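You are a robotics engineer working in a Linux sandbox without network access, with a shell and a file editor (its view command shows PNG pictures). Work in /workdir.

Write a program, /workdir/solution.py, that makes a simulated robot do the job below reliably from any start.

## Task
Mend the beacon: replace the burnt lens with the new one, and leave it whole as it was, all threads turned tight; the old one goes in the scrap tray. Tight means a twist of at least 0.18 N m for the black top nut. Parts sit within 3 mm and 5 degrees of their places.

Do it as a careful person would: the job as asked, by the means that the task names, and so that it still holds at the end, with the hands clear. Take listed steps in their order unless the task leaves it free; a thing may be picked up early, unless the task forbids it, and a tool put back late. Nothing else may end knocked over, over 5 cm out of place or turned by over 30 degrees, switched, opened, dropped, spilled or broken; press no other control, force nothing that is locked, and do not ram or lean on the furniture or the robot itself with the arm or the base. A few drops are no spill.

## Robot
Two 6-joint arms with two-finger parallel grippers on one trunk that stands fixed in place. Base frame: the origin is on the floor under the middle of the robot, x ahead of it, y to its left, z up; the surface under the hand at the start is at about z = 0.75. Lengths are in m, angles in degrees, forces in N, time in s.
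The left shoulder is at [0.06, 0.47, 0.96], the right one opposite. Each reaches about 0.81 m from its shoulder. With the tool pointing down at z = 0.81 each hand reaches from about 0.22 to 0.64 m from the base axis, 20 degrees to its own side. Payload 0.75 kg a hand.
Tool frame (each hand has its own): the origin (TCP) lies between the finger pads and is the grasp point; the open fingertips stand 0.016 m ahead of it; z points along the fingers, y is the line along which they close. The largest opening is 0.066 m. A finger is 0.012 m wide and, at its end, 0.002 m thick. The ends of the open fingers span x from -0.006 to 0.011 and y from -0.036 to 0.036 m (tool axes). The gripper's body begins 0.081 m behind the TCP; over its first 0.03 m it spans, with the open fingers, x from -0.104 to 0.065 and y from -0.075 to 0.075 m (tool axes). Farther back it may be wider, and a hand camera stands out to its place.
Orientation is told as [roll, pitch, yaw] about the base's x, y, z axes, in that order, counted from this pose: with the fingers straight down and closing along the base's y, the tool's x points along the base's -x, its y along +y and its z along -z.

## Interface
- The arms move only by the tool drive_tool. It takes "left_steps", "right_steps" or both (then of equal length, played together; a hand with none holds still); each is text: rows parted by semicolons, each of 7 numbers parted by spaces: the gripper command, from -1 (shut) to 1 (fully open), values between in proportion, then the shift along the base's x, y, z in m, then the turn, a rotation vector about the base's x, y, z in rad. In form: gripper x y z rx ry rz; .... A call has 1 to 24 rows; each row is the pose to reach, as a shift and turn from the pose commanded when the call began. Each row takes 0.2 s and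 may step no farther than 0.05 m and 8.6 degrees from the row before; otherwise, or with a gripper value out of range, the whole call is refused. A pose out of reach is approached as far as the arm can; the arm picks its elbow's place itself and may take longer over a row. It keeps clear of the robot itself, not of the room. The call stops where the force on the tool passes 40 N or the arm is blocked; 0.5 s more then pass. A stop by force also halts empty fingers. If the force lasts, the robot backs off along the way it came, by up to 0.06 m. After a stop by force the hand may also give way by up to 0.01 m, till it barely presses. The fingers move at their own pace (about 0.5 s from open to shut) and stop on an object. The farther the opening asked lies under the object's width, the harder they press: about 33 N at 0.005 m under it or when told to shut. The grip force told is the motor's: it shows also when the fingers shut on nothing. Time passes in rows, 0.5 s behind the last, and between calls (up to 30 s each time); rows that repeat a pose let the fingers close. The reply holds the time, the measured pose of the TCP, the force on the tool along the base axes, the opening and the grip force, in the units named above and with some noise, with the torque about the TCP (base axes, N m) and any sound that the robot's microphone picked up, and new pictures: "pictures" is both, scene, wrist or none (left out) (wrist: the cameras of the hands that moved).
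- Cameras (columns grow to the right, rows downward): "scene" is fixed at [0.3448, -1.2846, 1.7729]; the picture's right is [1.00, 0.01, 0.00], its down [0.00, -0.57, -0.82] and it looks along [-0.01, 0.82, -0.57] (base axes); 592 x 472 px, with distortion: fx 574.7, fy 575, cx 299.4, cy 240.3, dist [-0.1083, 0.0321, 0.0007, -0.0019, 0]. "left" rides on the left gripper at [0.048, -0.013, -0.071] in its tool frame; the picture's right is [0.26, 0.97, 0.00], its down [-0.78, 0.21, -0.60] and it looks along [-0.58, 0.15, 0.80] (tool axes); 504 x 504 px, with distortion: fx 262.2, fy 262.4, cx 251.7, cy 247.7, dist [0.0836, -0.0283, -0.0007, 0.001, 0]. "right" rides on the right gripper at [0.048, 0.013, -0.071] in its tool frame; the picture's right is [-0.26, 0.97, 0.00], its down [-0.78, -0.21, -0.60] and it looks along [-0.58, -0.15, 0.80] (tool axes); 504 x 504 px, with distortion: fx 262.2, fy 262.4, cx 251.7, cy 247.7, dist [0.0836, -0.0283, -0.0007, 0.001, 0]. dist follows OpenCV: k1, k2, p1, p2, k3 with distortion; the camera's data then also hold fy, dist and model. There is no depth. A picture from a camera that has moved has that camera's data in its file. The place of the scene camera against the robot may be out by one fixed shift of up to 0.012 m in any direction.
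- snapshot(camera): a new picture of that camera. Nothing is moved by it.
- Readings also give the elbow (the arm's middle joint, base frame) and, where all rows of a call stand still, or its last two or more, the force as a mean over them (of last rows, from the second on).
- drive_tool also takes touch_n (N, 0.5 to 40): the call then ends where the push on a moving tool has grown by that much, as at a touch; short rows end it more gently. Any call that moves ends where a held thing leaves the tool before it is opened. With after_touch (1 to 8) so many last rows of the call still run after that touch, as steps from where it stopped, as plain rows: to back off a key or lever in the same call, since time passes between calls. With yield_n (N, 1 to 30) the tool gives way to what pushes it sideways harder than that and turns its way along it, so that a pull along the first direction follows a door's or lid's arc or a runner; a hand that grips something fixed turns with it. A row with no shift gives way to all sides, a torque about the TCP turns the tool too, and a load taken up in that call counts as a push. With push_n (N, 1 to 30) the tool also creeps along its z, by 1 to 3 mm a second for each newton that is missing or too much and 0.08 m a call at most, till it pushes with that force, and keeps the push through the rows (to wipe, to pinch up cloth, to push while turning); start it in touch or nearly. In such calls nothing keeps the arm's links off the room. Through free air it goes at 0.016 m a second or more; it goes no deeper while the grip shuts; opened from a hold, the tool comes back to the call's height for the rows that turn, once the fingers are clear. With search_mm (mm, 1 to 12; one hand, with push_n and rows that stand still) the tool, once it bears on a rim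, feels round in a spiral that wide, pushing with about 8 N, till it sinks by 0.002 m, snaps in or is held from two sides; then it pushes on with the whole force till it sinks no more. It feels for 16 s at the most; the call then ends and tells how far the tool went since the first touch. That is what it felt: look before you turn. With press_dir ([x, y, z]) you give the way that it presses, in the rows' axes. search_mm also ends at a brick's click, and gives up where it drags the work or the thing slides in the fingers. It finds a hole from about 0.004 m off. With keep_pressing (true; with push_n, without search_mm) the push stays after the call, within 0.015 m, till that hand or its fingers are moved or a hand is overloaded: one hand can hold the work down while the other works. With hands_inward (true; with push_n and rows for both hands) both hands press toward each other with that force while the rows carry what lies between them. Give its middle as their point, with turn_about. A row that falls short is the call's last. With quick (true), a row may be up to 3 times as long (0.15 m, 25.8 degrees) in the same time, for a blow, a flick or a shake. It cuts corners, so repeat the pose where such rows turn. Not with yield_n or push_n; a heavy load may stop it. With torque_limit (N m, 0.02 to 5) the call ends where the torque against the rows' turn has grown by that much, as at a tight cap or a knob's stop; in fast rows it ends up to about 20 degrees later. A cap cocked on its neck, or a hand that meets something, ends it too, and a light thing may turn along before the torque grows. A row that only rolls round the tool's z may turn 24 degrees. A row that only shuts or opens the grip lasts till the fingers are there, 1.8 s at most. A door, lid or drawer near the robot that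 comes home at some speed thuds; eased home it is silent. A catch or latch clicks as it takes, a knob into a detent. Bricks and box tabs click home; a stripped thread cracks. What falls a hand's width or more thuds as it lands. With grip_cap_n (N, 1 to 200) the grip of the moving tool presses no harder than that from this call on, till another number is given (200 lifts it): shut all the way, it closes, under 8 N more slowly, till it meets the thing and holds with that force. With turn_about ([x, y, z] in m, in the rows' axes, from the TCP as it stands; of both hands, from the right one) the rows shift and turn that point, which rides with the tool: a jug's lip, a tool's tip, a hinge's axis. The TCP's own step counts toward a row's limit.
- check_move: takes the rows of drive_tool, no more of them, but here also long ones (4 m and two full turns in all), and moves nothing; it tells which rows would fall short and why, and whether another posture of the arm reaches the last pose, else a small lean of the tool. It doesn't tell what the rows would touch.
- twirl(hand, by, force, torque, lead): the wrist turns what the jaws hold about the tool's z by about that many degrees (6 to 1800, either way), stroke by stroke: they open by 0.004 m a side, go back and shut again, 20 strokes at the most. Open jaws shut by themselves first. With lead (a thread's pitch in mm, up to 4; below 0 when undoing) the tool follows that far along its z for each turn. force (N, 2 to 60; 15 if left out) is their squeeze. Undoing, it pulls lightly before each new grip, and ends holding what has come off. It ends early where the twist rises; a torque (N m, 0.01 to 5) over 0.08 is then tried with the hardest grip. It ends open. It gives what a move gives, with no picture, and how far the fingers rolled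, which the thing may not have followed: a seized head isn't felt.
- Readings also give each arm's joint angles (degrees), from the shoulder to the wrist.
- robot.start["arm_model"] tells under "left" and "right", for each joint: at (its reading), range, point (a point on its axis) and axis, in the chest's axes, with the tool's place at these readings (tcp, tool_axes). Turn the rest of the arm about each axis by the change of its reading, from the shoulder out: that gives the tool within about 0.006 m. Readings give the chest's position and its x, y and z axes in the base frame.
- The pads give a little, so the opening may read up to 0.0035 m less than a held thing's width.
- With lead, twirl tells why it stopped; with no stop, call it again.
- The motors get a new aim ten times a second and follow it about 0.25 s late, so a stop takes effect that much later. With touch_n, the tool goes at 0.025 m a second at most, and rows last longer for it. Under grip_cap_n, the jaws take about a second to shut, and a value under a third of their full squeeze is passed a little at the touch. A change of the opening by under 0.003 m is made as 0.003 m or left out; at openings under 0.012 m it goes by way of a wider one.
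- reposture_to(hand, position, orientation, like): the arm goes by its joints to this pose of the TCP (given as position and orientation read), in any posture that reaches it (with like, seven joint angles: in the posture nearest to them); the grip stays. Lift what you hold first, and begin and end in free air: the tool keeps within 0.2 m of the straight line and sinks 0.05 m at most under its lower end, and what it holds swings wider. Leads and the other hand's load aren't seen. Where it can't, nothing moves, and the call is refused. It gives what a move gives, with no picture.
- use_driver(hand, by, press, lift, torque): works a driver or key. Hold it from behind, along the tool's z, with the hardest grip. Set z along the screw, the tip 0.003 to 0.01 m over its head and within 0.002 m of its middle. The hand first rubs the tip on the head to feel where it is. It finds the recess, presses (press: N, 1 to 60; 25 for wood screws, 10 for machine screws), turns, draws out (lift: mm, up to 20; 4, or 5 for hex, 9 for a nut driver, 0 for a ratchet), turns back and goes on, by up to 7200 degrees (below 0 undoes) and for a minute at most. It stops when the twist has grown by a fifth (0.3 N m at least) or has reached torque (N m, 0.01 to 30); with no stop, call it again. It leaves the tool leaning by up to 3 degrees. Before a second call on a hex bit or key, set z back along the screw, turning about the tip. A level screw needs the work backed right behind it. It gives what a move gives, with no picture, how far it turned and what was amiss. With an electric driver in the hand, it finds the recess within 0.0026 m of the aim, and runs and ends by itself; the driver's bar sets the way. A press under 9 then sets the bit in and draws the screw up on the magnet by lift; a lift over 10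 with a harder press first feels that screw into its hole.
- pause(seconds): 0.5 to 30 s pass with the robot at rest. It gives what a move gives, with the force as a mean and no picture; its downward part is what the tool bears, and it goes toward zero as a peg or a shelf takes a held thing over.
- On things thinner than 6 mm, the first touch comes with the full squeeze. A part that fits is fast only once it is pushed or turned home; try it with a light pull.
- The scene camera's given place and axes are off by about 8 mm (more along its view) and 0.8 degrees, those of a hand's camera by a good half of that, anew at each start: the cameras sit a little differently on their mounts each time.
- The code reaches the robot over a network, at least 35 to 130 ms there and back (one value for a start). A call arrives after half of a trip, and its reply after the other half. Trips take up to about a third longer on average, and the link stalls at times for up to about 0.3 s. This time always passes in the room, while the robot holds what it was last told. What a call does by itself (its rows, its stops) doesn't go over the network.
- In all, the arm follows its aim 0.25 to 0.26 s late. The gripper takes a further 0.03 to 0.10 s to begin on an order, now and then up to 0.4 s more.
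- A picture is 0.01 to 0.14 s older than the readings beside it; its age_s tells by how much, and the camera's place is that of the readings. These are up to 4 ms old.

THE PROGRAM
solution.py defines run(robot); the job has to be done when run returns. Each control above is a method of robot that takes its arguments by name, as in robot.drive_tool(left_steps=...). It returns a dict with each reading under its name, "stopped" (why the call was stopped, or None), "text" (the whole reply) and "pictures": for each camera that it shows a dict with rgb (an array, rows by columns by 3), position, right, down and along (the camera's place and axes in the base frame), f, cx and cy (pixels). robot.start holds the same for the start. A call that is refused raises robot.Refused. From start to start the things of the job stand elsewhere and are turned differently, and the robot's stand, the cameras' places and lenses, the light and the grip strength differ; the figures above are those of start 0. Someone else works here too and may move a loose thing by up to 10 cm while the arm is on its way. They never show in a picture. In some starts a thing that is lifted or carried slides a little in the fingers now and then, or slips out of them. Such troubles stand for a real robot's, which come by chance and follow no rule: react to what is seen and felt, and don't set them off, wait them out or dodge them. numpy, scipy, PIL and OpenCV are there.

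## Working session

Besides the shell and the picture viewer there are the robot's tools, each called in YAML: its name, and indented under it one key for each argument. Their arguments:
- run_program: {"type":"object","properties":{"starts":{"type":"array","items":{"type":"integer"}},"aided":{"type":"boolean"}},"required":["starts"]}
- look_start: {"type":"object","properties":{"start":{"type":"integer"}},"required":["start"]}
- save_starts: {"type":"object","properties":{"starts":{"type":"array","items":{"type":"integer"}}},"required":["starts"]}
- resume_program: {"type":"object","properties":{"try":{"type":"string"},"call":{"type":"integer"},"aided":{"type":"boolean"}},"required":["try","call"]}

Start 0 reads:
t: 0.0
left_position: [0.323, 0.1454, 1.0263]
left_orientation: [0.9, 0.7, -0.2]
left_contact_force: [0.8, -0.1, 0.4]
left_torque: [-0.02, 0.02, -0.01]
left_width: 0.066
left_finger_force: 0.0
left_joint angles: [51.0, 12.4, 0.0, 80.4, 0.0, 88.5, 50.8]
left_elbow: [0.1369, 0.375, 1.2401]
right_position: [0.3188, -0.1528, 1.0268]
right_orientation: [-0.8, 0.8, 0.3]
right_contact_force: [-0.3, -0.4, -0.2]
right_torque: [0.0, 0.04, 0.01]
right_width: 0.066
right_finger_force: 0.0
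right_joint angles: [50.7, 10.6, 0.0, 82.7, 0.1, 87.8, 50.4]
right_elbow: [0.132, -0.3819, 1.2439]
chest position: [0.0001, 0.0, 0.9599]
chest axes: [[1.0, 0.0, 0.0], [0.0, 1.0, 0.0], [0.0, 0.0, 1.0]]
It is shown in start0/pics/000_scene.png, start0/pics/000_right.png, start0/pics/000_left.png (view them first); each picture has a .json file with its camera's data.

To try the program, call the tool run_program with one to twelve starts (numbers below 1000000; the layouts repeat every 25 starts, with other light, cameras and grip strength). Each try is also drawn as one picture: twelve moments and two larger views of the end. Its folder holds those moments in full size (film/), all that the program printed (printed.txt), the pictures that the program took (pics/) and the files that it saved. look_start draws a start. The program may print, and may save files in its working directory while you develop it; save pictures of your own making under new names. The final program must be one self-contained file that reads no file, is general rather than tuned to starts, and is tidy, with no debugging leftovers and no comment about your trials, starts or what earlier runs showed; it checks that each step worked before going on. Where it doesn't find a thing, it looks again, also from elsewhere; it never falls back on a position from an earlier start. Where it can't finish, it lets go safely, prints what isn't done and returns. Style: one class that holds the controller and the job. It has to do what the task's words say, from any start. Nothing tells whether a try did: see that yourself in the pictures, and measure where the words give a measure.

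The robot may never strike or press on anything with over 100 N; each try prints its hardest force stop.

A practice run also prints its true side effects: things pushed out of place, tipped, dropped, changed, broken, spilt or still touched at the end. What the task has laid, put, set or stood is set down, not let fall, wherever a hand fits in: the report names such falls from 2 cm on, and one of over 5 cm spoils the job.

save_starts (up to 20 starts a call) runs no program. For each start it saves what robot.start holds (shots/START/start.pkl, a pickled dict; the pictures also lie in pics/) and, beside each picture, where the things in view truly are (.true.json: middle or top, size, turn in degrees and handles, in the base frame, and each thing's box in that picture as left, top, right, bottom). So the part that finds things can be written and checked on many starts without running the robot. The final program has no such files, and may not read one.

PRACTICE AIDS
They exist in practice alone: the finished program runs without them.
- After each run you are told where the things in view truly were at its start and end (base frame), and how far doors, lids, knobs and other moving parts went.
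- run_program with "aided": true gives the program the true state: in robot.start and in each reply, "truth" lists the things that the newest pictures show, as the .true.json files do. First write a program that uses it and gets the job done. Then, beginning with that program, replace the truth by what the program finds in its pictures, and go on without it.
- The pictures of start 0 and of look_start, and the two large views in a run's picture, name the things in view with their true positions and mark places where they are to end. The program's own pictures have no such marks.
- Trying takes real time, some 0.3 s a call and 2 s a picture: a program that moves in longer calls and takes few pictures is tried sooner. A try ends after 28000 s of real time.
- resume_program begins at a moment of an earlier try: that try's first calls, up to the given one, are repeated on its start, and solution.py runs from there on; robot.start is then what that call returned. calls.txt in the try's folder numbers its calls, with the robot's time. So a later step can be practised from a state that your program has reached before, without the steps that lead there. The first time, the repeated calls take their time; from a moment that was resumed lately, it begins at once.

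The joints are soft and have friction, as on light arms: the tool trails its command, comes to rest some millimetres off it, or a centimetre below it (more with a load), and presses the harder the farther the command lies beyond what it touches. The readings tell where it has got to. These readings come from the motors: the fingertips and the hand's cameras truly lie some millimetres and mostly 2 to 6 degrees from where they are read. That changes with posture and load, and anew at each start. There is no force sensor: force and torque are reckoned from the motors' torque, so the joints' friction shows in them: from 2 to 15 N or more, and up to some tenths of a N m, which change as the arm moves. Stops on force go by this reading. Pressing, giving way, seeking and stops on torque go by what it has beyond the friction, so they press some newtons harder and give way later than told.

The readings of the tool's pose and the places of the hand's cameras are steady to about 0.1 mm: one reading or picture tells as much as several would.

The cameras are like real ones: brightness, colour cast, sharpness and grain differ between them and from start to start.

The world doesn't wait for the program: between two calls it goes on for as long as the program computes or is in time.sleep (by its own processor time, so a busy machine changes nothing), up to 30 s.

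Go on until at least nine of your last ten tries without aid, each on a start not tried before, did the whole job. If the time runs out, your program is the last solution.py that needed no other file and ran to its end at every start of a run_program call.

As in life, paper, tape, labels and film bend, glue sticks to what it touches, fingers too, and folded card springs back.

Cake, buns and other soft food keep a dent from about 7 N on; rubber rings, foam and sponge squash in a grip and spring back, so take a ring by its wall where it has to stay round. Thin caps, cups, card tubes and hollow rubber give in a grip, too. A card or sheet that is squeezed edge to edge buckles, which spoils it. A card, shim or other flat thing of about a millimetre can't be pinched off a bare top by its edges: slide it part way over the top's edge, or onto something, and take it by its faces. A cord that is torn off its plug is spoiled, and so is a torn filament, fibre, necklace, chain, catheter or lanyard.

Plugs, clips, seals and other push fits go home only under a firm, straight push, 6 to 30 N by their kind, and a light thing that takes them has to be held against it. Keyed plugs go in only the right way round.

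```bash
cd /workdir; ls -laR . | head -50; cat start0/pics/*.json; nproc; free -g; python3 --version
```

```text
.:
total 16
drwxr-xr-x  4 agent agent 4096 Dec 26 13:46 .
drwxr-xr-x 22 root  root  4096 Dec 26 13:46 ..
drwxr-xr-x  2 agent agent 4096 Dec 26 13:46 pics
drwxr-xr-x  3 agent agent 4096 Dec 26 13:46 start0

./pics:
total 8
drwxr-xr-x 2 agent agent 4096 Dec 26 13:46 .
drwxr-xr-x 4 agent agent 4096 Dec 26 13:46 ..

./start0:
total 12
drwxr-xr-x 3 agent agent 4096 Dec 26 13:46 .
drwxr-xr-x 4 agent agent 4096 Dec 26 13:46 ..
drwxr-xr-x 2 agent agent 4096 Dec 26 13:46 pics

./start0/pics:
total 1008
drwxr-xr-x 2 agent agent   4096 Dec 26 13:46 .
drwxr-xr-x 3 agent agent   4096 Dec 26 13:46 ..
-rw-r--r-- 1 agent agent    276 Jan  1  1970 000_left.json
-rw-r--r-- 1 agent agent 299843 Jan  1  1970 000_left.png
-rw-r--r-- 1 agent agent    279 Jan  1  1970 000_right.json
-rw-r--r-- 1 agent agent 322198 Jan  1  1970 000_right.png
-rw-r--r-- 1 agent agent    273 Jan  1  1970 000_scene.json
-rw-r--r-- 1 agent agent 382723 Jan  1  1970 000_scene.png
{"position": [0.2757, 0.1321, 1.0974], "right": [-0.2519, 0.9676, 0.0192], "down": [0.7847, 0.1925, 0.5892], "along": [0.5664, 0.1636, -0.8077], "f": 262.2, "cx": 251.7, "cy": 247.7, "fy": 262.4, "dist": [0.0836, -0.0283, -0.0007, 0.001, 0], "model": "radial", "age_s": 0.022}{"position": [0.2718, -0.1389, 1.0973], "right": [0.2527, 0.9674, -0.0177], "down": [0.7849, -0.1942, 0.5884], "along": [0.5658, -0.1626, -0.8084], "f": 262.2, "cx": 251.7, "cy": 247.7, "fy": 262.4, "dist": [0.0836, -0.0283, -0.0007, 0.001, 0], "model": "radial", "age_s": 0.033}{"position": [0.3448, -1.2846, 1.7729], "right": [1.0, 0.0073, 0.0], "down": [0.0041, -0.5656, -0.8247], "along": [-0.006, 0.8247, -0.5656], "f": 574.7, "cx": 299.4, "cy": 240.3, "fy":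 575.0, "dist": [-0.1083, 0.0321, 0.0007, -0.0019, 0], "model": "radial", "age_s": 0.075}2
               total        used        free      shared  buff/cache   available
Mem:               3           0           3           0           0           3
Swap:              0           0           0
Python 3.13.15
```

View /workdir/start0/pics/000_scene.png

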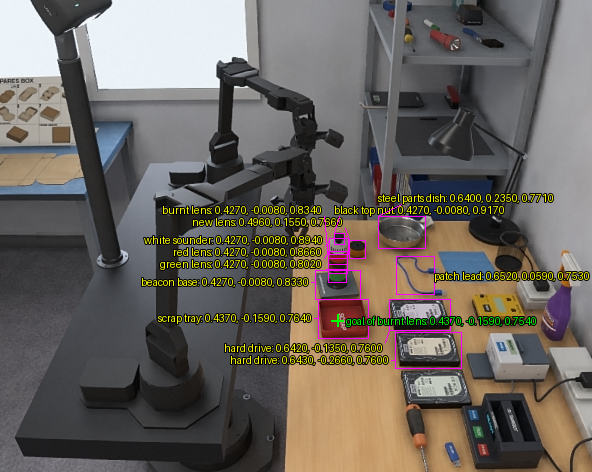

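View /workdir/start0/pics/000_right.png

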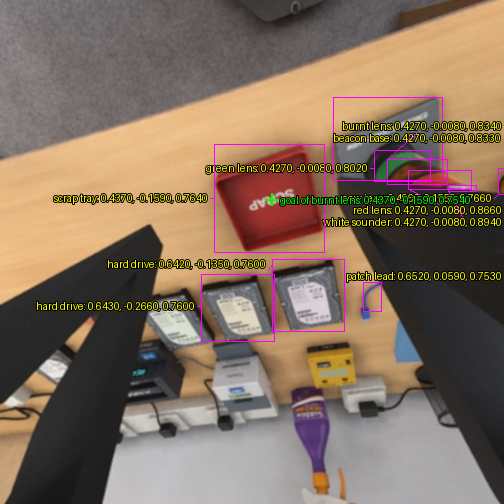

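View /workdir/start0/pics/000_left.png

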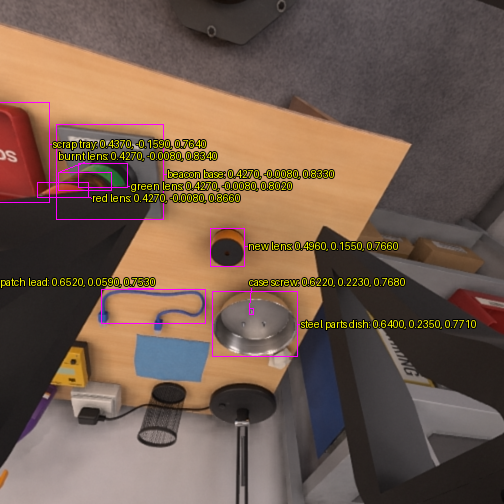

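save_starts:
  starts: [0,1,2,3,4,5,6,7,8,9,10,11,12,13,14,15,16,17,18,19]

```text
shots/0: start.pkl, pics/000_scene.true.json, pics/000_right.true.json, pics/000_left.true.json
shots/1: start.pkl, pics/000_scene.true.json, pics/000_right.true.json, pics/000_left.true.json
shots/2: start.pkl, pics/000_scene.true.json, pics/000_right.true.json, pics/000_left.true.json
shots/3: start.pkl, pics/000_scene.true.json, pics/000_right.true.json, pics/000_left.true.json
shots/4: start.pkl, pics/000_scene.true.json, pics/000_right.true.json, pics/000_left.true.json
shots/5: start.pkl, pics/000_scene.true.json, pics/000_right.true.json, pics/000_left.true.json
shots/6: start.pkl, pics/000_scene.true.json, pics/000_right.true.json, pics/000_left.true.json
shots/7: start.pkl, pics/000_scene.true.json, pics/000_right.true.json, pics/000_left.true.json
shots/8: start.pkl, pics/000_scene.true.json, pics/000_right.true.json, pics/000_left.true.json
shots/9: start.pkl, pics/000_scene.true.json, pics/000_right.true.json, pics/000_left.true.json
shots/10: start.pkl, pics/000_scene.true.json, pics/000_right.true.json, pics/000_left.true.json
shots/11: start.pkl, pics/000_scene.true.json, pics/000_right.true.json, pics/000_left.true.json
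shots/12: start.pkl, pics/000_scene.true.json, pics/000_right.true.json, pics/000_left.true.json
shots/13: start.pkl, pics/000_scene.true.json, pics/000_right.true.json, pics/000_left.true.json
shots/14: start.pkl, pics/000_scene.true.json, pics/000_right.true.json, pics/000_left.true.json
shots/15: start.pkl, pics/000_scene.true.json, pics/000_right.true.json, pics/000_left.true.json
shots/16: start.pkl, pics/000_scene.true.json, pics/000_right.true.json, pics/000_left.true.json
shots/17: start.pkl, pics/000_scene.true.json, pics/000_right.true.json, pics/000_left.true.json
shots/18: start.pkl, pics/000_scene.true.json, pics/000_right.true.json, pics/000_left.true.json
shots/19: start.pkl, pics/000_scene.true.json, pics/000_right.true.json, pics/000_left.true.json
```

save_starts:
  starts: [20,21,22,23,24]

```text
shots/20: start.pkl, pics/000_scene.true.json, pics/000_right.true.json, pics/000_left.true.json
shots/21: start.pkl, pics/000_scene.true.json, pics/000_right.true.json, pics/000_left.true.json
shots/22: start.pkl, pics/000_scene.true.json, pics/000_right.true.json, pics/000_left.true.json
shots/23: start.pkl, pics/000_scene.true.json, pics/000_right.true.json, pics/000_left.true.json
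shots/24: start.pkl, pics/000_scene.true.json, pics/000_right.true.json, pics/000_left.true.json
```

```bash
cd /workdir; ls -R shots/0; cat shots/0/pics/000_scene.true.json; python3 -c "
import pickle
d=pickle.load(open('shots/0/start.pkl','rb'))
for k,v in d.items():
    if k=='pictures':
        for c,p in v.items(): print(c,{a:(b if a!='rgb' else b.shape) for a,b in p.items()})
    else: print(k,':',v)
"; pip list 2>/dev/null
```

```text
shots/0:
pics
start.pkl

shots/0/pics:
000_left.json
000_left.png
000_left.true.json
000_right.json
000_right.png
000_right.true.json
000_scene.json
000_scene.png
000_scene.true.json
{"time_s": 0.0, "things": [{"name": "beacon base", "centre": [0.427, -0.008, 0.833], "size": [0.11, 0.11, 0.166], "yaw": -82.0, "tilt": 0, "foot_top_z": [0.75, 0.916], "box": [315, 270, 360, 299]}, {"name": "green lens", "centre": [0.427, -0.008, 0.802], "size": [0.05, 0.05, 0.032], "yaw": -82.0, "tilt": 0, "foot_top_z": [0.786, 0.818], "box": [328, 269, 346, 282]}, {"name": "new lens", "centre": [0.496, 0.155, 0.766], "size": [0.05, 0.05, 0.032], "yaw": -100.0, "tilt": 0, "foot_top_z": [0.75, 0.782], "box": [349, 240, 365, 258]}, {"name": "red lens", "centre": [0.427, -0.008, 0.866], "size": [0.05, 0.05, 0.032], "yaw": -82.0, "tilt": 0, "foot_top_z": [0.85, 0.882], "box": [328, 251, 347, 264]}, {"name": "white sounder", "centre": [0.427, -0.008, 0.894], "size": [0.05, 0.05, 0.024], "yaw": -82.0, "tilt": 0, "foot_top_z": [0.882, 0.906], "box": [329, 238, 348, 254]}, {"name": "black top nut", "centre": [0.427, -0.008, 0.917], "size": [0.028, 0.028, 0.022], "yaw": -82.0, "tilt": 0, "foot_top_z": [0.906, 0.928], "box": [334, 233, 344, 244]}, {"name": "burnt lens", "centre": [0.427, -0.008, 0.834], "size": [0.05, 0.05, 0.032], "yaw": -82.0, "tilt": 0, "foot_top_z":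 [0.818, 0.85], "box": [328, 258, 347, 273]}, {"name": "col scrap", "top": [0.437, -0.159, 0.754], "size": [0.114, 0.114], "yaw": -86.0}, {"name": "scrap tray", "centre": [0.437, -0.159, 0.764], "size": [0.12, 0.12, 0.028], "yaw": -86.0, "tilt": 0, "foot_top_z": [0.75, 0.778], "box": [318, 299, 368, 338]}, {"name": "case screw", "centre": [0.622, 0.223, 0.768], "size": [0.007, 0.008, 0.009], "yaw": 10.0, "tilt": 0, "foot_top_z": [0.764, 0.773]}, {"name": "hard drive", "centre": [0.642, -0.135, 0.76], "size": [0.102, 0.147, 0.02], "yaw": -88.0, "tilt": 0, "foot_top_z": [0.75, 0.77], "box": [389, 299, 450, 330]}, {"name": "steel parts dish", "centre": [0.64, 0.235, 0.771], "size": [0.15, 0.146, 0.042], "yaw": -90.0, "tilt": 0, "foot_top_z": [0.75, 0.792], "box": [378, 216, 425, 248]}, {"name": "hard drive", "centre": [0.643, -0.266, 0.76], "size": [0.102, 0.147, 0.02], "yaw": -91.0, "tilt": 0, "foot_top_z": [0.75, 0.77], "box": [395, 332, 461, 368]}, {"name": "patch lead", "centre": [0.652, 0.059, 0.753], "corners": [[0.701, -0.04, 0.756], [0.668, 0.131, 0.753], [0.616, 0.124, 0.753], [0.658, -0.033, 0.753]], "top_z": 0.756, "box": [396, 256, 434, 294]}]}stopped : None
text : t: 0.0
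left_position: [0.323, 0.1454, 1.0263]
left_orientation: [0.9, 0.7, -0.2]
left_contact_force: [0.8, -0.1, 0.4]
left_torque: [-0.02, 0.02, -0.01]
left_width: 0.066
left_finger_force: 0.0
left_joint angles: [51.0, 12.4, 0.0, 80.4, 0.0, 88.5, 50.8]
left_elbow: [0.1369, 0.375, 1.2401]
right_position: [0.3188, -0.1528, 1.0268]
right_orientation: [-0.8, 0.8, 0.3]
right_contact_force: [-0.3, -0.4, -0.2]
right_torque: [0.0, 0.04, 0.01]
right_width: 0.066
right_finger_force: 0.0
right_joint angles: [50.7, 10.6, 0.0, 82.7, 0.1, 87.8, 50.4]
right_elbow: [0.132, -0.3819, 1.2439]
chest position: [0.0001, 0.0, 0.9599]
chest axes: [[1.0, 0.0, 0.0], [0.0, 1.0, 0.0], [0.0, 0.0, 1.0]]
t : 0.0
left_position : [0.323, 0.1454, 1.0263]
left_orientation : [0.9, 0.7, -0.2]
left_contact_force : [0.8, -0.1, 0.4]
left_torque : [-0.02, 0.02, -0.01]
left_width : 0.066
left_finger_force : 0.0
left_joint angles : [51.0, 12.4, 0.0, 80.4, 0.0, 88.5, 50.8]
left_elbow : [0.1369, 0.375, 1.2401]
right_position : [0.3188, -0.1528, 1.0268]
right_orientation : [-0.8, 0.8, 0.3]
right_contact_force : [-0.3, -0.4, -0.2]
right_torque : [0.0, 0.04, 0.01]
right_width : 0.066
right_finger_force : 0.0
right_joint angles : [50.7, 10.6, 0.0, 82.7, 0.1, 87.8, 50.4]
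right_elbow : [0.132, -0.3819, 1.2439]
chest position : [0.0001, 0.0, 0.9599]
chest axes : [[1.0, 0.0, 0.0], [0.0, 1.0, 0.0], [0.0, 0.0, 1.0]]
scene {'position': array([ 0.3448, -1.2846,  1.7729]), 'right': array([1.    , 0.0073, 0.    ]), 'down': array([ 0.0041, -0.5656, -0.8247]), 'along': array([-0.006 ,  0.8247, -0.5656]), 'f': 574.7, 'cx': 299.4, 'cy': 240.3, 'fy': 575.0, 'dist': array([-0.1083,  0.0321,  0.0007, -0.0019,  0.    ]), 'model': 'radial', 'age_s': 0.075, 'rgb': (472, 592, 3)}
right {'position': array([ 0.2718, -0.1389,  1.0973]), 'right': array([ 0.2527,  0.9674, -0.0177]), 'down': array([ 0.7849, -0.1942,  0.5884]), 'along': array([ 0.5658, -0.1626, -0.8084]), 'f': 262.2, 'cx': 251.7, 'cy': 247.7, 'fy': 262.4, 'dist': array([ 0.0836, -0.0283, -0.0007,  0.001 ,  0.    ]), 'model': 'radial', 'age_s': 0.033, 'rgb': (504, 504, 3)}
left {'position': array([0.2757, 0.1321, 1.0974]), 'right': array([-0.2519,  0.9676,  0.0192]), 'down': array([0.7847, 0.1925, 0.5892]), 'along': array([ 0.5664,  0.1636, -0.8077]), 'f': 262.2, 'cx': 251.7, 'cy': 247.7, 'fy': 262.4, 'dist': array([ 0.0836, -0.0283, -0.0007,  0.001 ,  0.    ]), 'model': 'radial', 'age_s': 0.022, 'rgb': (504, 504, 3)}
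arm_model : {'left': {'at': [51.01, 12.35, 0.0, 80.38, -0.01, 88.48, 50.8], 'range': [[-175.0, 175.0], [-104.0, 70.0], [0.0, 0.0], [2.0, 178.0], [-175.0, 175.0], [-105.0, 126.0], [-175.0, 175.0]], 'point': [[0.06, 0.47, -0.048], [0.06, 0.47, 0.0], [0.06, 0.47, 0.0], [0.137, 0.3749, 0.2803], [0.2627, 0.2196, 0.2708], [0.3255, 0.142, 0.266], [0.3241, 0.1437, 0.1613]], 'axis': [[0.0, 0.0, -1.0], [0.7772, 0.6292, 0.0], [0.0, 0.0, 0.0], [0.7772, 0.6292, 0.0], [-0.6285, 0.7764, 0.0476], [0.7773, 0.6292, 0.0002], [0.0132, -0.0165, 0.9998]], 'slides': [False, False, False, False, False, False, False], 'tcp': [0.323, 0.1453, 0.0663], 'tool_axes': [[-0.9999, 0.0028, 0.0124], [0.003, 0.9999, 0.0165], [-0.0124, 0.0165, -0.9998]]}, 'right': {'at': [50.75, 10.62, 0.0, 82.68, 0.1, 87.84, 50.44], 'range': [[-175.0, 175.0], [-104.0, 70.0], [0.0, 0.0], [2.0, 178.0], [-175.0, 175.0], [-105.0, 126.0], [-175.0, 175.0]], 'point': [[0.06, -0.47, -0.048], [0.06, -0.47, 0.0], [0.06, -0.47, 0.0], [0.132, -0.3819, 0.2839], [0.2583, -0.2273, 0.2724], [0.3215, -0.15, 0.2666], [0.32, -0.1514, 0.1619]], 'axis': [[0.0, 0.0, 1.0], [-0.7744, 0.6327, 0.0], [0.0, 0.0, 0.0], [-0.7744, 0.6327, 0.0], [0.6317, 0.7731, -0.0575], [-0.7743, 0.6328, 0.0018], [-0.014, -0.0142, -0.9998]], 'slides': [False, False, False, False, False, False, False], 'tcp': [0.3188, -0.1528, 0.0669], 'tool_axes': [[-0.9999, -0.0045, 0.0133], [-0.0046, 0.9999, -0.0142], [-0.0132, -0.0142, -0.9998]]}}
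```

```bash
cd /workdir; cat > summ.py <<'E'
import json,pickle
for s in range(25):
    T={}
    for c in ['scene','left','right']:
        for t in json.load(open(f'shots/{s}/pics/000_{c}.true.json'))['things']:
            T[t['name']+(str(t.get('centre')) if t['name'] in('hard drive',) else '')]=t
    d=pickle.load(open(f'shots/{s}/start.pkl','rb'))
    print('==',s, d['left_position'],d['right_position'],d['chest position'], d['pictures']['scene']['position'],d['pictures']['scene']['along'])
    for n,t in T.items():
        if any(k in n for k in ['lens','beacon','nut','sounder','scrap tray']):
            print('   ',n,t.get('centre'),t.get('size'),t.get('yaw'))
    print('    other:',[(n[:18],t.get('centre',t.get('top'))[:2]) for n,t in T.items() if not any(k in n for k in ['lens','beacon','nut','sounder','scrap'])])
E
python3 summ.py
```

```text
== 0 [0.323, 0.1454, 1.0263] [0.3188, -0.1528, 1.0268] [0.0001, 0.0, 0.9599] [ 0.3448 -1.2846  1.7729] [-0.006   0.8247 -0.5656]
    beacon base [0.427, -0.008, 0.833] [0.11, 0.11, 0.166] -82.0
    green lens [0.427, -0.008, 0.802] [0.05, 0.05, 0.032] -82.0
    new lens [0.496, 0.155, 0.766] [0.05, 0.05, 0.032] -100.0
    red lens [0.427, -0.008, 0.866] [0.05, 0.05, 0.032] -82.0
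    white sounder [0.427, -0.008, 0.894] [0.05, 0.05, 0.024] -82.0
    black top nut [0.427, -0.008, 0.917] [0.028, 0.028, 0.022] -82.0
    burnt lens [0.427, -0.008, 0.834] [0.05, 0.05, 0.032] -82.0
    scrap tray [0.437, -0.159, 0.764] [0.12, 0.12, 0.028] -86.0
    other: [('case screw', [0.622, 0.223]), ('hard drive[0.642, ', [0.642, -0.135]), ('steel parts dish', [0.64, 0.235]), ('hard drive[0.643, ', [0.643, -0.266]), ('patch lead', [0.652, 0.059])]
== 1 [0.335, 0.1131, 1.0257] [0.3164, -0.1572, 1.0267] [0.0, 0.0, 0.9601] [0.1511 0.6156 1.2096] [ 0.1427 -0.8959 -0.4208]
    beacon base [0.357, 0.035, 0.863] [0.11, 0.11, 0.166] -69.0
    green lens [0.357, 0.035, 0.832] [0.05, 0.05, 0.032] -69.0
    new lens [0.357, 0.044, 0.766] [0.05, 0.05, 0.032] -68.0
    red lens [0.357, 0.035, 0.896] [0.05, 0.05, 0.032] -69.0
    white sounder [0.357, 0.035, 0.924] [0.05, 0.05, 0.024] -69.0
    black top nut [0.357, 0.035, 0.947] [0.028, 0.028, 0.022] -69.0
    burnt lens [0.357, 0.035, 0.864] [0.05, 0.05, 0.032] -69.0
    scrap tray [0.354, -0.247, 0.764] [0.12, 0.12, 0.028] -80.0
    other: [('case screw', [0.61, 0.117]), ('steel parts dish', [0.59, 0.135]), ('hard drive[0.592, ', [0.592, -0.235]), ('patch lead', [0.602, -0.041]), ('hard drive[0.593, ', [0.593, -0.366])]
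== 2 [0.3063, 0.2863, 1.1542] [0.2879, -0.0083, 1.0634] [0.0001, -0.0002, 0.96] [ 0.1609 -0.9449  1.4086] [ 0.0108  0.884  -0.4674]
    beacon base [0.29, 0.099, 0.833] [0.11, 0.11, 0.166] -65.0
    green lens [0.29, 0.099, 0.802] [0.05, 0.05, 0.032] -65.0
    new lens [0.272, 0.286, 0.766] [0.05, 0.05, 0.032] -74.0
    red lens [0.29, 0.099, 0.866] [0.05, 0.05, 0.032] -65.0
    white sounder [0.29, 0.099, 0.894] [0.05, 0.05, 0.024] -65.0
    black top nut [0.29, 0.099, 0.917] [0.028, 0.028, 0.022] -65.0
    burnt lens [0.29, 0.099, 0.834] [0.05, 0.05, 0.032] -65.0
    scrap tray [0.257, -0.097, 0.764] [0.12, 0.12, 0.028] -90.0
    other: [('hard drive[0.492, ', [0.492, -0.035]), ('hard drive[0.493, ', [0.493, -0.166]), ('patch lead', [0.503, 0.159]), ('right patch plug', [0.568, 0.06]), ('steel parts dish', [0.49, 0.335])]
== 3 [0.3666, 0.2009, 1.0269] [0.3269, -0.1335, 1.0265] [-0.0001, 0.0, 0.9601] [-0.3234 -0.8488  1.5323] [ 0.5411  0.6909 -0.4794]
    beacon base [0.36, 0.066, 0.833] [0.11, 0.11, 0.166] -85.0
    green lens [0.36, 0.066, 0.802] [0.05, 0.05, 0.032] -85.0
    new lens [0.343, 0.194, 0.766] [0.05, 0.05, 0.032] -68.0
    red lens [0.36, 0.066, 0.866] [0.05, 0.05, 0.032] -85.0
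    white sounder [0.36, 0.066, 0.894] [0.05, 0.05, 0.024] -85.0
    black top nut [0.36, 0.066, 0.917] [0.028, 0.028, 0.022] -85.0
    burnt lens [0.36, 0.066, 0.834] [0.05, 0.05, 0.032] -85.0
    scrap tray [0.405, -0.218, 0.764] [0.12, 0.12, 0.028] -129.0
    other: [('case screw', [0.61, 0.217]), ('steel parts dish', [0.59, 0.235]), ('hard drive[0.592, ', [0.592, -0.135]), ('patch lead', [0.602, 0.059]), ('hard drive[0.593, ', [0.593, -0.266])]
== 4 [0.3113, 0.168, 1.0558] [0.3374, -0.1024, 1.0256] [-0.0, 0.0, 0.9601] [ 0.1356 -1.6547  2.0964] [ 0.0877  0.8092 -0.5809]
    beacon base [0.407, 0.04, 0.833] [0.11, 0.11, 0.166] -114.0
    green lens [0.407, 0.04, 0.802] [0.05, 0.05, 0.032] -114.0
    new lens [0.451, 0.211, 0.766] [0.05, 0.05, 0.032] -111.0
    red lens [0.407, 0.04, 0.866] [0.05, 0.05, 0.032] -114.0
    white sounder [0.407, 0.04, 0.894] [0.05, 0.05, 0.024] -114.0
    black top nut [0.407, 0.04, 0.917] [0.028, 0.028, 0.022] -114.0
    burnt lens [0.407, 0.04, 0.834] [0.05, 0.05, 0.032] -114.0
    scrap tray [0.357, -0.153, 0.764] [0.12, 0.12, 0.028] -108.0
    other: [('hard drive[0.592, ', [0.592, -0.085]), ('hard drive[0.593, ', [0.593, -0.216]), ('steel parts dish', [0.59, 0.285]), ('patch lead', [0.602, 0.109]), ('right patch plug', [0.668, 0.01]), ('hard drive[0.592, ', [0.592, -0.345])]
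== 5 [0.2726, 0.0989, 1.0838] [0.3247, -0.1384, 1.0267] [0.0001, -0.0, 0.9601] [0.2585 1.0257 1.4271] [ 0.052  -0.8963 -0.4403]
    beacon base [0.406, 0.008, 0.833] [0.11, 0.11, 0.166] -75.0
    green lens [0.406, 0.008, 0.802] [0.05, 0.05, 0.032] -75.0
    new lens [0.447, 0.194, 0.766] [0.05, 0.05, 0.032] -91.0
    red lens [0.406, 0.008, 0.866] [0.05, 0.05, 0.032] -75.0
    white sounder [0.406, 0.008, 0.894] [0.05, 0.05, 0.024] -75.0
    black top nut [0.406, 0.008, 0.917] [0.028, 0.028, 0.022] -75.0
    burnt lens [0.406, 0.008, 0.834] [0.05, 0.05, 0.032] -75.0
    scrap tray [0.475, -0.215, 0.764] [0.12, 0.12, 0.028] -103.0
    other: [('hard drive[0.642, ', [0.642, -0.135]), ('hard drive[0.643, ', [0.643, -0.266])]
== 6 [0.3508, 0.0327, 1.0238] [0.3849, -0.2581, 1.0642] [0.0, -0.0, 0.96] [-0.9046 -0.7902  1.7992] [ 0.6965  0.4913 -0.523 ]
    beacon base [0.266, -0.065, 0.833] [0.11, 0.11, 0.166] -73.0
    green lens [0.266, -0.065, 0.802] [0.05, 0.05, 0.032] -73.0
    new lens [0.24, 0.113, 0.766] [0.05, 0.05, 0.032] -84.0
    red lens [0.266, -0.065, 0.866] [0.05, 0.05, 0.032] -73.0
    white sounder [0.266, -0.065, 0.894] [0.05, 0.05, 0.024] -73.0
    black top nut [0.266, -0.065, 0.917] [0.028, 0.028, 0.022] -73.0
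    burnt lens [0.266, -0.065, 0.834] [0.05, 0.05, 0.032] -73.0
    scrap tray [0.311, -0.254, 0.764] [0.12, 0.12, 0.028] -101.0
    other: [('patch lead', [0.502, 0.009]), ('case screw', [0.5, 0.205]), ('hard drive[0.493, ', [0.493, -0.316]), ('hard drive[0.492, ', [0.492, -0.185]), ('steel parts dish', [0.49, 0.185])]
== 7 [0.3442, 0.0806, 1.0249] [0.2975, -0.1927, 1.1054] [-0.0001, -0.0001, 0.9599] [ 0.213  -0.8636  1.1929] [ 0.1849  0.9165 -0.3547]
    beacon base [0.501, -0.085, 0.833] [0.11, 0.11, 0.166] -114.0
    green lens [0.501, -0.085, 0.802] [0.05, 0.05, 0.032] -114.0
    new lens [0.508, 0.026, 0.766] [0.05, 0.05, 0.032] -66.0
    red lens [0.501, -0.085, 0.866] [0.05, 0.05, 0.032] -114.0
    white sounder [0.501, -0.085, 0.894] [0.05, 0.05, 0.024] -114.0
    black top nut [0.501, -0.085, 0.917] [0.028, 0.028, 0.022] -114.0
    burnt lens [0.501, -0.085, 0.834] [0.05, 0.05, 0.032] -114.0
    scrap tray [0.415, -0.324, 0.764] [0.12, 0.12, 0.028] -101.0
    other: [('case screw', [0.622, 0.123]), ('steel parts dish', [0.64, 0.135]), ('patch lead', [0.652, -0.041])]
== 8 [0.2886, 0.0079, 1.0246] [0.3192, -0.2706, 1.1058] [-0.0001, -0.0001, 0.9599] [ 0.5286 -0.8677  1.1716] [-0.3247  0.8793 -0.3483]
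    beacon base [0.319, -0.093, 0.833] [0.11, 0.11, 0.166] -107.0
    green lens [0.319, -0.093, 0.802] [0.05, 0.05, 0.032] -107.0
    new lens [0.401, -0.003, 0.766] [0.05, 0.05, 0.032] -123.0
    red lens [0.319, -0.093, 0.866] [0.05, 0.05, 0.032] -107.0
    white sounder [0.319, -0.093, 0.894] [0.05, 0.05, 0.024] -107.0
    black top nut [0.319, -0.093, 0.917] [0.028, 0.028, 0.022] -107.0
    burnt lens [0.319, -0.093, 0.834] [0.05, 0.05, 0.032] -107.0
    scrap tray [0.353, -0.313, 0.764] [0.12, 0.12, 0.028] -125.0
    other: [('case screw', [0.55, 0.155]), ('patch lead', [0.552, -0.041]), ('steel parts dish', [0.54, 0.135]), ('hard drive[0.542, ', [0.542, -0.235]), ('hard drive[0.543, ', [0.543, -0.366])]
== 9 [0.3164, 0.2741, 1.142] [0.2864, -0.0316, 1.0776] [-0.0001, 0.0, 0.9598] [0.3373 0.8053 1.1238] [-0.1642 -0.95   -0.2655]
    beacon base [0.289, 0.106, 0.833] [0.11, 0.11, 0.166] -80.0
    green lens [0.289, 0.106, 0.802] [0.05, 0.05, 0.032] -80.0
    new lens [0.33, 0.205, 0.766] [0.05, 0.05, 0.032] -85.0
    red lens [0.289, 0.106, 0.866] [0.05, 0.05, 0.032] -80.0
    white sounder [0.289, 0.106, 0.894] [0.05, 0.05, 0.024] -80.0
    black top nut [0.289, 0.106, 0.917] [0.028, 0.028, 0.022] -80.0
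    burnt lens [0.289, 0.106, 0.834] [0.05, 0.05, 0.032] -80.0
    scrap tray [0.355, -0.117, 0.764] [0.12, 0.12, 0.028] -83.0
    other: [('hard drive[0.542, ', [0.542, -0.035]), ('hard drive[0.543, ', [0.543, -0.166]), ('case screw', [0.522, 0.323]), ('steel parts dish', [0.54, 0.335])]
== 10 [0.3291, 0.2593, 1.0793] [0.2864, -0.0297, 1.0636] [-0.0001, 0.0001, 0.9601] [-0.345   0.4487  1.1541] [ 0.7999 -0.5534 -0.232 ]
    beacon base [0.348, 0.157, 0.863] [0.11, 0.11, 0.166] -137.0
    green lens [0.348, 0.157, 0.832] [0.05, 0.05, 0.032] -137.0
    new lens [0.351, 0.169, 0.766] [0.05, 0.05, 0.032] -104.0
    red lens [0.348, 0.156, 0.896] [0.05, 0.05, 0.032] -137.0
    white sounder [0.348, 0.156, 0.924] [0.05, 0.05, 0.024] -137.0
    black top nut [0.348, 0.156, 0.947] [0.028, 0.028, 0.022] -137.0
    burnt lens [0.348, 0.157, 0.864] [0.05, 0.05, 0.032] -137.0
    scrap tray [0.357, -0.109, 0.764] [0.12, 0.12, 0.028] 78.0
    other: [('case screw', [0.56, 0.217]), ('steel parts dish', [0.54, 0.235]), ('hard drive[0.542, ', [0.542, -0.135]), ('patch lead', [0.553, 0.059]), ('paper ball', [0.638, 0.312])]
== 11 [0.3118, 0.2805, 1.1338] [0.2869, 0.0129, 1.0243] [-0.0002, 0.0001, 0.9599] [0.7077 0.0376 1.5389] [-0.6142  0.1113 -0.7812]
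    beacon base [0.285, 0.153, 0.833] [0.11, 0.11, 0.166] -151.0
    green lens [0.286, 0.154, 0.802] [0.05, 0.05, 0.032] -152.0
    new lens [0.391, 0.222, 0.766] [0.05, 0.05, 0.032] 12.0
    red lens [0.286, 0.154, 0.866] [0.05, 0.05, 0.032] -151.0
    white sounder [0.285, 0.154, 0.894] [0.05, 0.05, 0.024] -151.0
    black top nut [0.285, 0.153, 0.917] [0.028, 0.028, 0.022] -152.0
    burnt lens [0.286, 0.154, 0.834] [0.05, 0.05, 0.032] -151.0
    scrap tray [0.295, -0.069, 0.764] [0.12, 0.12, 0.028] -102.0
    other: [('hard drive[0.492, ', [0.492, -0.085]), ('patch lead', [0.503, 0.109]), ('right patch plug', [0.568, 0.01]), ('case screw', [0.472, 0.273]), ('left patch plug', [0.568, 0.11]), ('hard drive[0.493, ', [0.493, -0.216]), ('steel parts dish', [0.49, 0.285])]
== 12 [0.3227, 0.2663, 1.0699] [0.287, 0.0028, 1.0243] [-0.0001, -0.0001, 0.96] [ 0.3152 -0.6275  1.0849] [-0.0892  0.9655 -0.2445]
    beacon base [0.39, 0.182, 0.863] [0.11, 0.11, 0.166] -83.0
    green lens [0.39, 0.182, 0.832] [0.05, 0.05, 0.032] -83.0
    new lens [0.388, 0.175, 0.766] [0.05, 0.05, 0.032] -102.0
    red lens [0.39, 0.182, 0.896] [0.05, 0.05, 0.032] -83.0
    white sounder [0.39, 0.182, 0.924] [0.05, 0.05, 0.024] -83.0
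    black top nut [0.39, 0.182, 0.947] [0.028, 0.028, 0.022] -83.0
    burnt lens [0.39, 0.182, 0.864] [0.05, 0.05, 0.032] -83.0
    scrap tray [0.348, -0.009, 0.764] [0.12, 0.12, 0.028] 100.0
    other: [('case screw', [0.56, 0.267]), ('steel parts dish', [0.54, 0.285]), ('hard drive[0.542, ', [0.542, -0.085]), ('patch lead', [0.552, 0.109]), ('right patch plug', [0.618, 0.01])]
== 13 [0.3221, 0.147, 1.0555] [0.3375, -0.1003, 1.0259] [-0.0, -0.0001, 0.96] [-0.2804 -0.5593  1.101 ] [ 0.6704  0.7203 -0.178 ]
    beacon base [0.307, 0.008, 0.833] [0.11, 0.11, 0.166] -58.0
    green lens [0.307, 0.008, 0.802] [0.05, 0.05, 0.032] -58.0
    new lens [0.304, 0.188, 0.766] [0.05, 0.05, 0.032] -84.0
    red lens [0.307, 0.008, 0.866] [0.05, 0.05, 0.032] -58.0
    white sounder [0.307, 0.008, 0.894] [0.05, 0.05, 0.024] -58.0
    black top nut [0.307, 0.008, 0.917] [0.028, 0.028, 0.022] -58.0
    burnt lens [0.307, 0.008, 0.834] [0.05, 0.05, 0.032] -58.0
    scrap tray [0.342, -0.147, 0.764] [0.12, 0.12, 0.028] -91.0
    other: [('hard drive[0.542, ', [0.542, -0.135]), ('case screw', [0.522, 0.223]), ('hard drive[0.543, ', [0.543, -0.266]), ('steel parts dish', [0.54, 0.235]), ('patch lead', [0.552, 0.059]), ('right patch plug', [0.618, -0.04]), ('left patch plug', [0.618, 0.06])]
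== 14 [0.3133, 0.2783, 1.1447] [0.2871, 0.0074, 1.0247] [0.0, -0.0001, 0.96] [ 0.3616 -0.7259  1.0913] [-0.0734  0.9694 -0.2342]
    beacon base [0.287, 0.132, 0.833] [0.11, 0.11, 0.166] -88.0
    green lens [0.287, 0.132, 0.802] [0.05, 0.05, 0.032] -88.0
    new lens [0.632, 0.113, 0.768] [0.05, 0.05, 0.032] 117.0
    red lens [0.287, 0.132, 0.866] [0.05, 0.05, 0.032] -88.0
    white sounder [0.287, 0.132, 0.894] [0.05, 0.05, 0.024] -88.0
    black top nut [0.287, 0.132, 0.917] [0.028, 0.028, 0.022] -88.0
    burnt lens [0.287, 0.132, 0.834] [0.05, 0.05, 0.032] -88.0
    scrap tray [0.286, -0.061, 0.764] [0.12, 0.12, 0.028] -102.0
    other: [('patch lead', [0.502, 0.009]), ('steel parts dish', [0.49, 0.185]), ('hard drive[0.492, ', [0.492, -0.185]), ('left patch plug', [0.568, 0.01]), ('right patch plug', [0.568, -0.09]), ('torch', [0.63, 0.53])]
== 15 [0.3138, 0.4332, 1.1165] [0.3949, -0.4705, 1.0345] [0.0002, -0.0, 0.9599] [ 0.7402 -0.726   1.4364] [-0.4165  0.7587 -0.5009]
    beacon base [0.395, 0.24, 0.833] [0.11, 0.11, 0.166] -117.0
    green lens [0.395, 0.239, 0.802] [0.05, 0.05, 0.032] -116.0
    new lens [0.608, 0.184, 0.77] [0.05, 0.05, 0.032] 158.0
    red lens [0.395, 0.239, 0.866] [0.05, 0.05, 0.032] -116.0
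    white sounder [0.395, 0.239, 0.894] [0.05, 0.05, 0.024] -116.0
    black top nut [0.395, 0.24, 0.917] [0.028, 0.028, 0.022] -114.0
    burnt lens [0.395, 0.239, 0.834] [0.05, 0.05, 0.032] -116.0
    other: [('cross screwdriver', [0.585, -0.505]), ('usb stick', [0.65, -0.52]), ('hard drive[0.642, ', [0.642, -0.345]), ('dock test button', [0.709, -0.48]), ('dock clone button', [0.709, -0.435]), ('dock erase button', [0.709, -0.525]), ('memory module', [0.59, -0.719]), ('flat screwdriver', [0.67, 0.63])]
== 16 [0.3373, 0.1056, 1.0257] [0.3558, -0.2193, 1.0271] [-0.0001, 0.0001, 0.96] [ 0.8209 -0.6389  1.2697] [-0.5865  0.6497 -0.4837]
    beacon base [0.439, -0.078, 0.833] [0.11, 0.11, 0.166] -80.0
    green lens [0.439, -0.078, 0.802] [0.05, 0.05, 0.032] -80.0
    new lens [0.44, 0.02, 0.766] [0.05, 0.05, 0.032] -91.0
    red lens [0.439, -0.078, 0.866] [0.05, 0.05, 0.032] -80.0
    white sounder [0.439, -0.078, 0.894] [0.05, 0.05, 0.024] -80.0
    black top nut [0.439, -0.078, 0.917] [0.028, 0.028, 0.022] -80.0
    burnt lens [0.439, -0.078, 0.834] [0.05, 0.05, 0.032] -80.0
    scrap tray [0.454, -0.249, 0.764] [0.12, 0.12, 0.028] -104.0
    other: [('hard drive[0.642, ', [0.642, -0.185]), ('hard drive[0.643, ', [0.643, -0.316]), ('steel parts dish', [0.64, 0.185]), ('patch lead', [0.652, 0.009])]
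== 17 [0.3439, 0.0772, 1.025] [0.3153, -0.1592, 1.0568] [0.0001, 0.0001, 0.96] [-0.2932 -0.5461  1.2647] [ 0.6881  0.6172 -0.3815]
    beacon base [0.337, -0.041, 0.833] [0.11, 0.11, 0.166] -104.0
    green lens [0.337, -0.041, 0.802] [0.05, 0.05, 0.032] -104.0
    new lens [0.375, 0.135, 0.766] [0.05, 0.05, 0.032] -105.0
    red lens [0.337, -0.041, 0.866] [0.05, 0.05, 0.032] -104.0
    white sounder [0.337, -0.041, 0.894] [0.05, 0.05, 0.024] -104.0
    black top nut [0.337, -0.041, 0.917] [0.028, 0.028, 0.022] -104.0
    burnt lens [0.337, -0.041, 0.834] [0.05, 0.05, 0.032] -104.0
    scrap tray [0.372, -0.242, 0.764] [0.12, 0.12, 0.028] -106.0
    other: [('case screw', [0.55, 0.205]), ('steel parts dish', [0.54, 0.185]), ('patch lead', [0.552, 0.009]), ('hard drive[0.542, ', [0.542, -0.185]), ('left patch plug', [0.618, 0.01])]
== 18 [0.3507, 0.2286, 1.0785] [0.2785, -0.0768, 1.0829] [-0.0002, 0.0, 0.9601] [ 0.2652 -0.9398  1.5478] [-0.0032  0.8261 -0.5634]
    beacon base [0.382, 0.096, 0.833] [0.11, 0.11, 0.166] -92.0
    green lens [0.382, 0.096, 0.802] [0.05, 0.05, 0.032] -92.0
    new lens [0.508, 0.253, 0.789] [0.05, 0.05, 0.032] 43.0
    red lens [0.382, 0.096, 0.866] [0.05, 0.05, 0.032] -92.0
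    white sounder [0.382, 0.096, 0.894] [0.05, 0.05, 0.024] -92.0
    black top nut [0.382, 0.096, 0.917] [0.028, 0.028, 0.022] -92.0
    burnt lens [0.382, 0.096, 0.834] [0.05, 0.05, 0.032] -92.0
    scrap tray [0.323, -0.173, 0.764] [0.12, 0.12, 0.028] -75.0
    other: [('case screw', [0.5, 0.305]), ('steel parts dish', [0.49, 0.285]), ('patch lead', [0.503, 0.109]), ('hard drive[0.492, ', [0.492, -0.085]), ('left patch plug', [0.568, 0.11]), ('paper ball', [0.588, 0.362])]
== 19 [0.2761, 0.2222, 1.1559] [0.3453, -0.0698, 1.0251] [0.0002, -0.0, 0.9599] [ 0.6564 -0.304   1.5599] [-0.4657  0.3622 -0.8074]
    beacon base [0.407, 0.132, 0.833] [0.11, 0.11, 0.166] -98.0
    green lens [0.406, 0.133, 0.802] [0.05, 0.05, 0.032] -101.0
    new lens [0.307, 0.034, 0.766] [0.05, 0.05, 0.032] -152.0
    red lens [0.406, 0.133, 0.866] [0.05, 0.05, 0.032] -101.0
    white sounder [0.406, 0.133, 0.894] [0.05, 0.05, 0.024] -101.0
    black top nut [0.407, 0.132, 0.917] [0.028, 0.028, 0.022] -95.0
    burnt lens [0.406, 0.133, 0.834] [0.05, 0.05, 0.032] -101.0
    scrap tray [0.419, -0.108, 0.764] [0.12, 0.12, 0.028] 174.0
    other: [('patch lead', [0.602, 0.009]), ('hard drive[0.592, ', [0.592, -0.185]), ('right patch plug', [0.668, -0.09]), ('left patch plug', [0.668, 0.01]), ('steel parts dish', [0.59, 0.185]), ('hard drive[0.593, ', [0.593, -0.316])]
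== 20 [0.3286, 0.1319, 1.026] [0.2611, -0.125, 1.0965] [-0.0, 0.0, 0.96] [-0.2131  0.4759  1.2483] [ 0.5817 -0.7218 -0.3751]
    beacon base [0.355, 0.028, 0.833] [0.11, 0.11, 0.166] -97.0
    green lens [0.355, 0.028, 0.802] [0.05, 0.05, 0.032] -97.0
    new lens [0.366, 0.124, 0.766] [0.05, 0.05, 0.032] -82.0
    red lens [0.355, 0.028, 0.866] [0.05, 0.05, 0.032] -97.0
    white sounder [0.355, 0.028, 0.894] [0.05, 0.05, 0.024] -97.0
    black top nut [0.355, 0.028, 0.917] [0.028, 0.028, 0.022] -97.0
    burnt lens [0.355, 0.028, 0.834] [0.05, 0.05, 0.032] -97.0
    scrap tray [0.282, -0.232, 0.764] [0.12, 0.12, 0.028] -95.0
    other: [('case screw', [0.5, 0.205]), ('steel parts dish', [0.49, 0.185]), ('patch lead', [0.502, 0.009]), ('left patch plug', [0.568, 0.01]), ('paper ball', [0.588, 0.262])]
== 21 [0.3138, 0.1649, 1.1064] [0.3388, -0.0975, 1.0253] [-0.0, 0.0001, 0.9599] [ 0.7485 -1.1926  1.7779] [-0.2648  0.7782 -0.5694]
    beacon base [0.404, 0.084, 0.833] [0.11, 0.11, 0.166] -122.0
    green lens [0.404, 0.084, 0.802] [0.05, 0.05, 0.032] -122.0
    new lens [0.494, 0.208, 0.766] [0.05, 0.05, 0.032] -108.0
    red lens [0.404, 0.084, 0.866] [0.05, 0.05, 0.032] -122.0
    white sounder [0.404, 0.084, 0.894] [0.05, 0.05, 0.024] -122.0
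    black top nut [0.404, 0.084, 0.917] [0.028, 0.028, 0.022] -122.0
    burnt lens [0.404, 0.084, 0.834] [0.05, 0.05, 0.032] -122.0
    scrap tray [0.442, -0.111, 0.764] [0.12, 0.12, 0.028] -70.0
    other: [('hard drive[0.642, ', [0.642, -0.035]), ('hard drive[0.643, ', [0.643, -0.166])]
== 22 [0.3923, 0.2898, 1.0519] [0.2796, -0.0703, 1.0704] [-0.0, 0.0, 0.9601] [ 0.3067 -0.8896  1.5549] [-0.1187  0.7914 -0.5997]
    beacon base [0.267, 0.067, 0.833] [0.11, 0.11, 0.166] -102.0
    green lens [0.267, 0.067, 0.802] [0.05, 0.05, 0.032] -102.0
    new lens [0.302, 0.142, 0.766] [0.05, 0.05, 0.032] -86.0
    red lens [0.267, 0.067, 0.866] [0.05, 0.05, 0.032] -102.0
    white sounder [0.267, 0.067, 0.894] [0.05, 0.05, 0.024] -102.0
    black top nut [0.267, 0.067, 0.917] [0.028, 0.028, 0.022] -102.0
    burnt lens [0.267, 0.067, 0.834] [0.05, 0.05, 0.032] -102.0
    scrap tray [0.258, -0.131, 0.764] [0.12, 0.12, 0.028] -91.0
    other: [('case screw', [0.472, 0.173]), ('steel parts dish', [0.49, 0.185]), ('paper ball', [0.588, 0.262]), ('hard drive[0.492, ', [0.492, -0.185]), ('patch lead', [0.502, 0.009]), ('desk lamp', [0.716, 0.2])]
== 23 [0.3439, 0.239, 1.0721] [0.2758, -0.0855, 1.088] [-0.0001, -0.0001, 0.9599] [0.4348 0.7257 1.2125] [-0.0851 -0.9165 -0.3908]
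    beacon base [0.488, 0.125, 0.833] [0.11, 0.11, 0.166] -102.0
    green lens [0.488, 0.125, 0.802] [0.05, 0.05, 0.032] -102.0
    new lens [0.472, 0.218, 0.766] [0.05, 0.05, 0.032] -74.0
    red lens [0.488, 0.125, 0.866] [0.05, 0.05, 0.032] -102.0
    white sounder [0.488, 0.125, 0.894] [0.05, 0.05, 0.024] -102.0
    black top nut [0.488, 0.125, 0.917] [0.028, 0.028, 0.022] -102.0
    burnt lens [0.488, 0.125, 0.834] [0.05, 0.05, 0.032] -102.0
    scrap tray [0.386, -0.149, 0.764] [0.12, 0.12, 0.028] -88.0
    other: [('case screw', [0.66, 0.267]), ('steel parts dish', [0.64, 0.285])]
== 24 [0.2841, 0.2115, 1.1435] [0.3509, -0.0247, 1.0243] [-0.0, -0.0002, 0.9599] [-0.3455  0.4168  1.1535] [ 0.8477 -0.4769 -0.2324]
    beacon base [0.439, 0.135, 0.833] [0.11, 0.11, 0.166] -51.0
    green lens [0.439, 0.135, 0.802] [0.05, 0.05, 0.032] -51.0
    new lens [0.443, 0.295, 0.766] [0.05, 0.05, 0.032] -99.0
    red lens [0.439, 0.135, 0.866] [0.05, 0.05, 0.032] -51.0
    white sounder [0.439, 0.135, 0.894] [0.05, 0.05, 0.024] -51.0
    black top nut [0.439, 0.135, 0.917] [0.028, 0.028, 0.022] -51.0
    burnt lens [0.439, 0.135, 0.834] [0.05, 0.05, 0.032] -51.0
    scrap tray [0.369, -0.084, 0.764] [0.12, 0.12, 0.028] -119.0
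    other: [('hard drive[0.592, ', [0.592, -0.035]), ('hard drive[0.593, ', [0.593, -0.166]), ('patch lead', [0.603, 0.159]), ('right patch plug', [0.668, 0.06]), ('hard drive[0.592, ', [0.592, -0.295])]
```

```bash
cd /workdir; mkdir -p v; python3 -c "
from PIL import Image
import numpy as np
for k in range(3):
    ims=[Image.open(f'shots/{s}/pics/000_scene.png').convert('RGB') for s in range(9*k,min(25,9*k+9))]
    W=Image.new('RGB',(592*3,472*3))
    for i,im in enumerate(ims): W.paste(im,((i%3)*592,(i//3)*472))
    W.save(f'v/scenes{k}.png')
"
```

```text
(no output)
```

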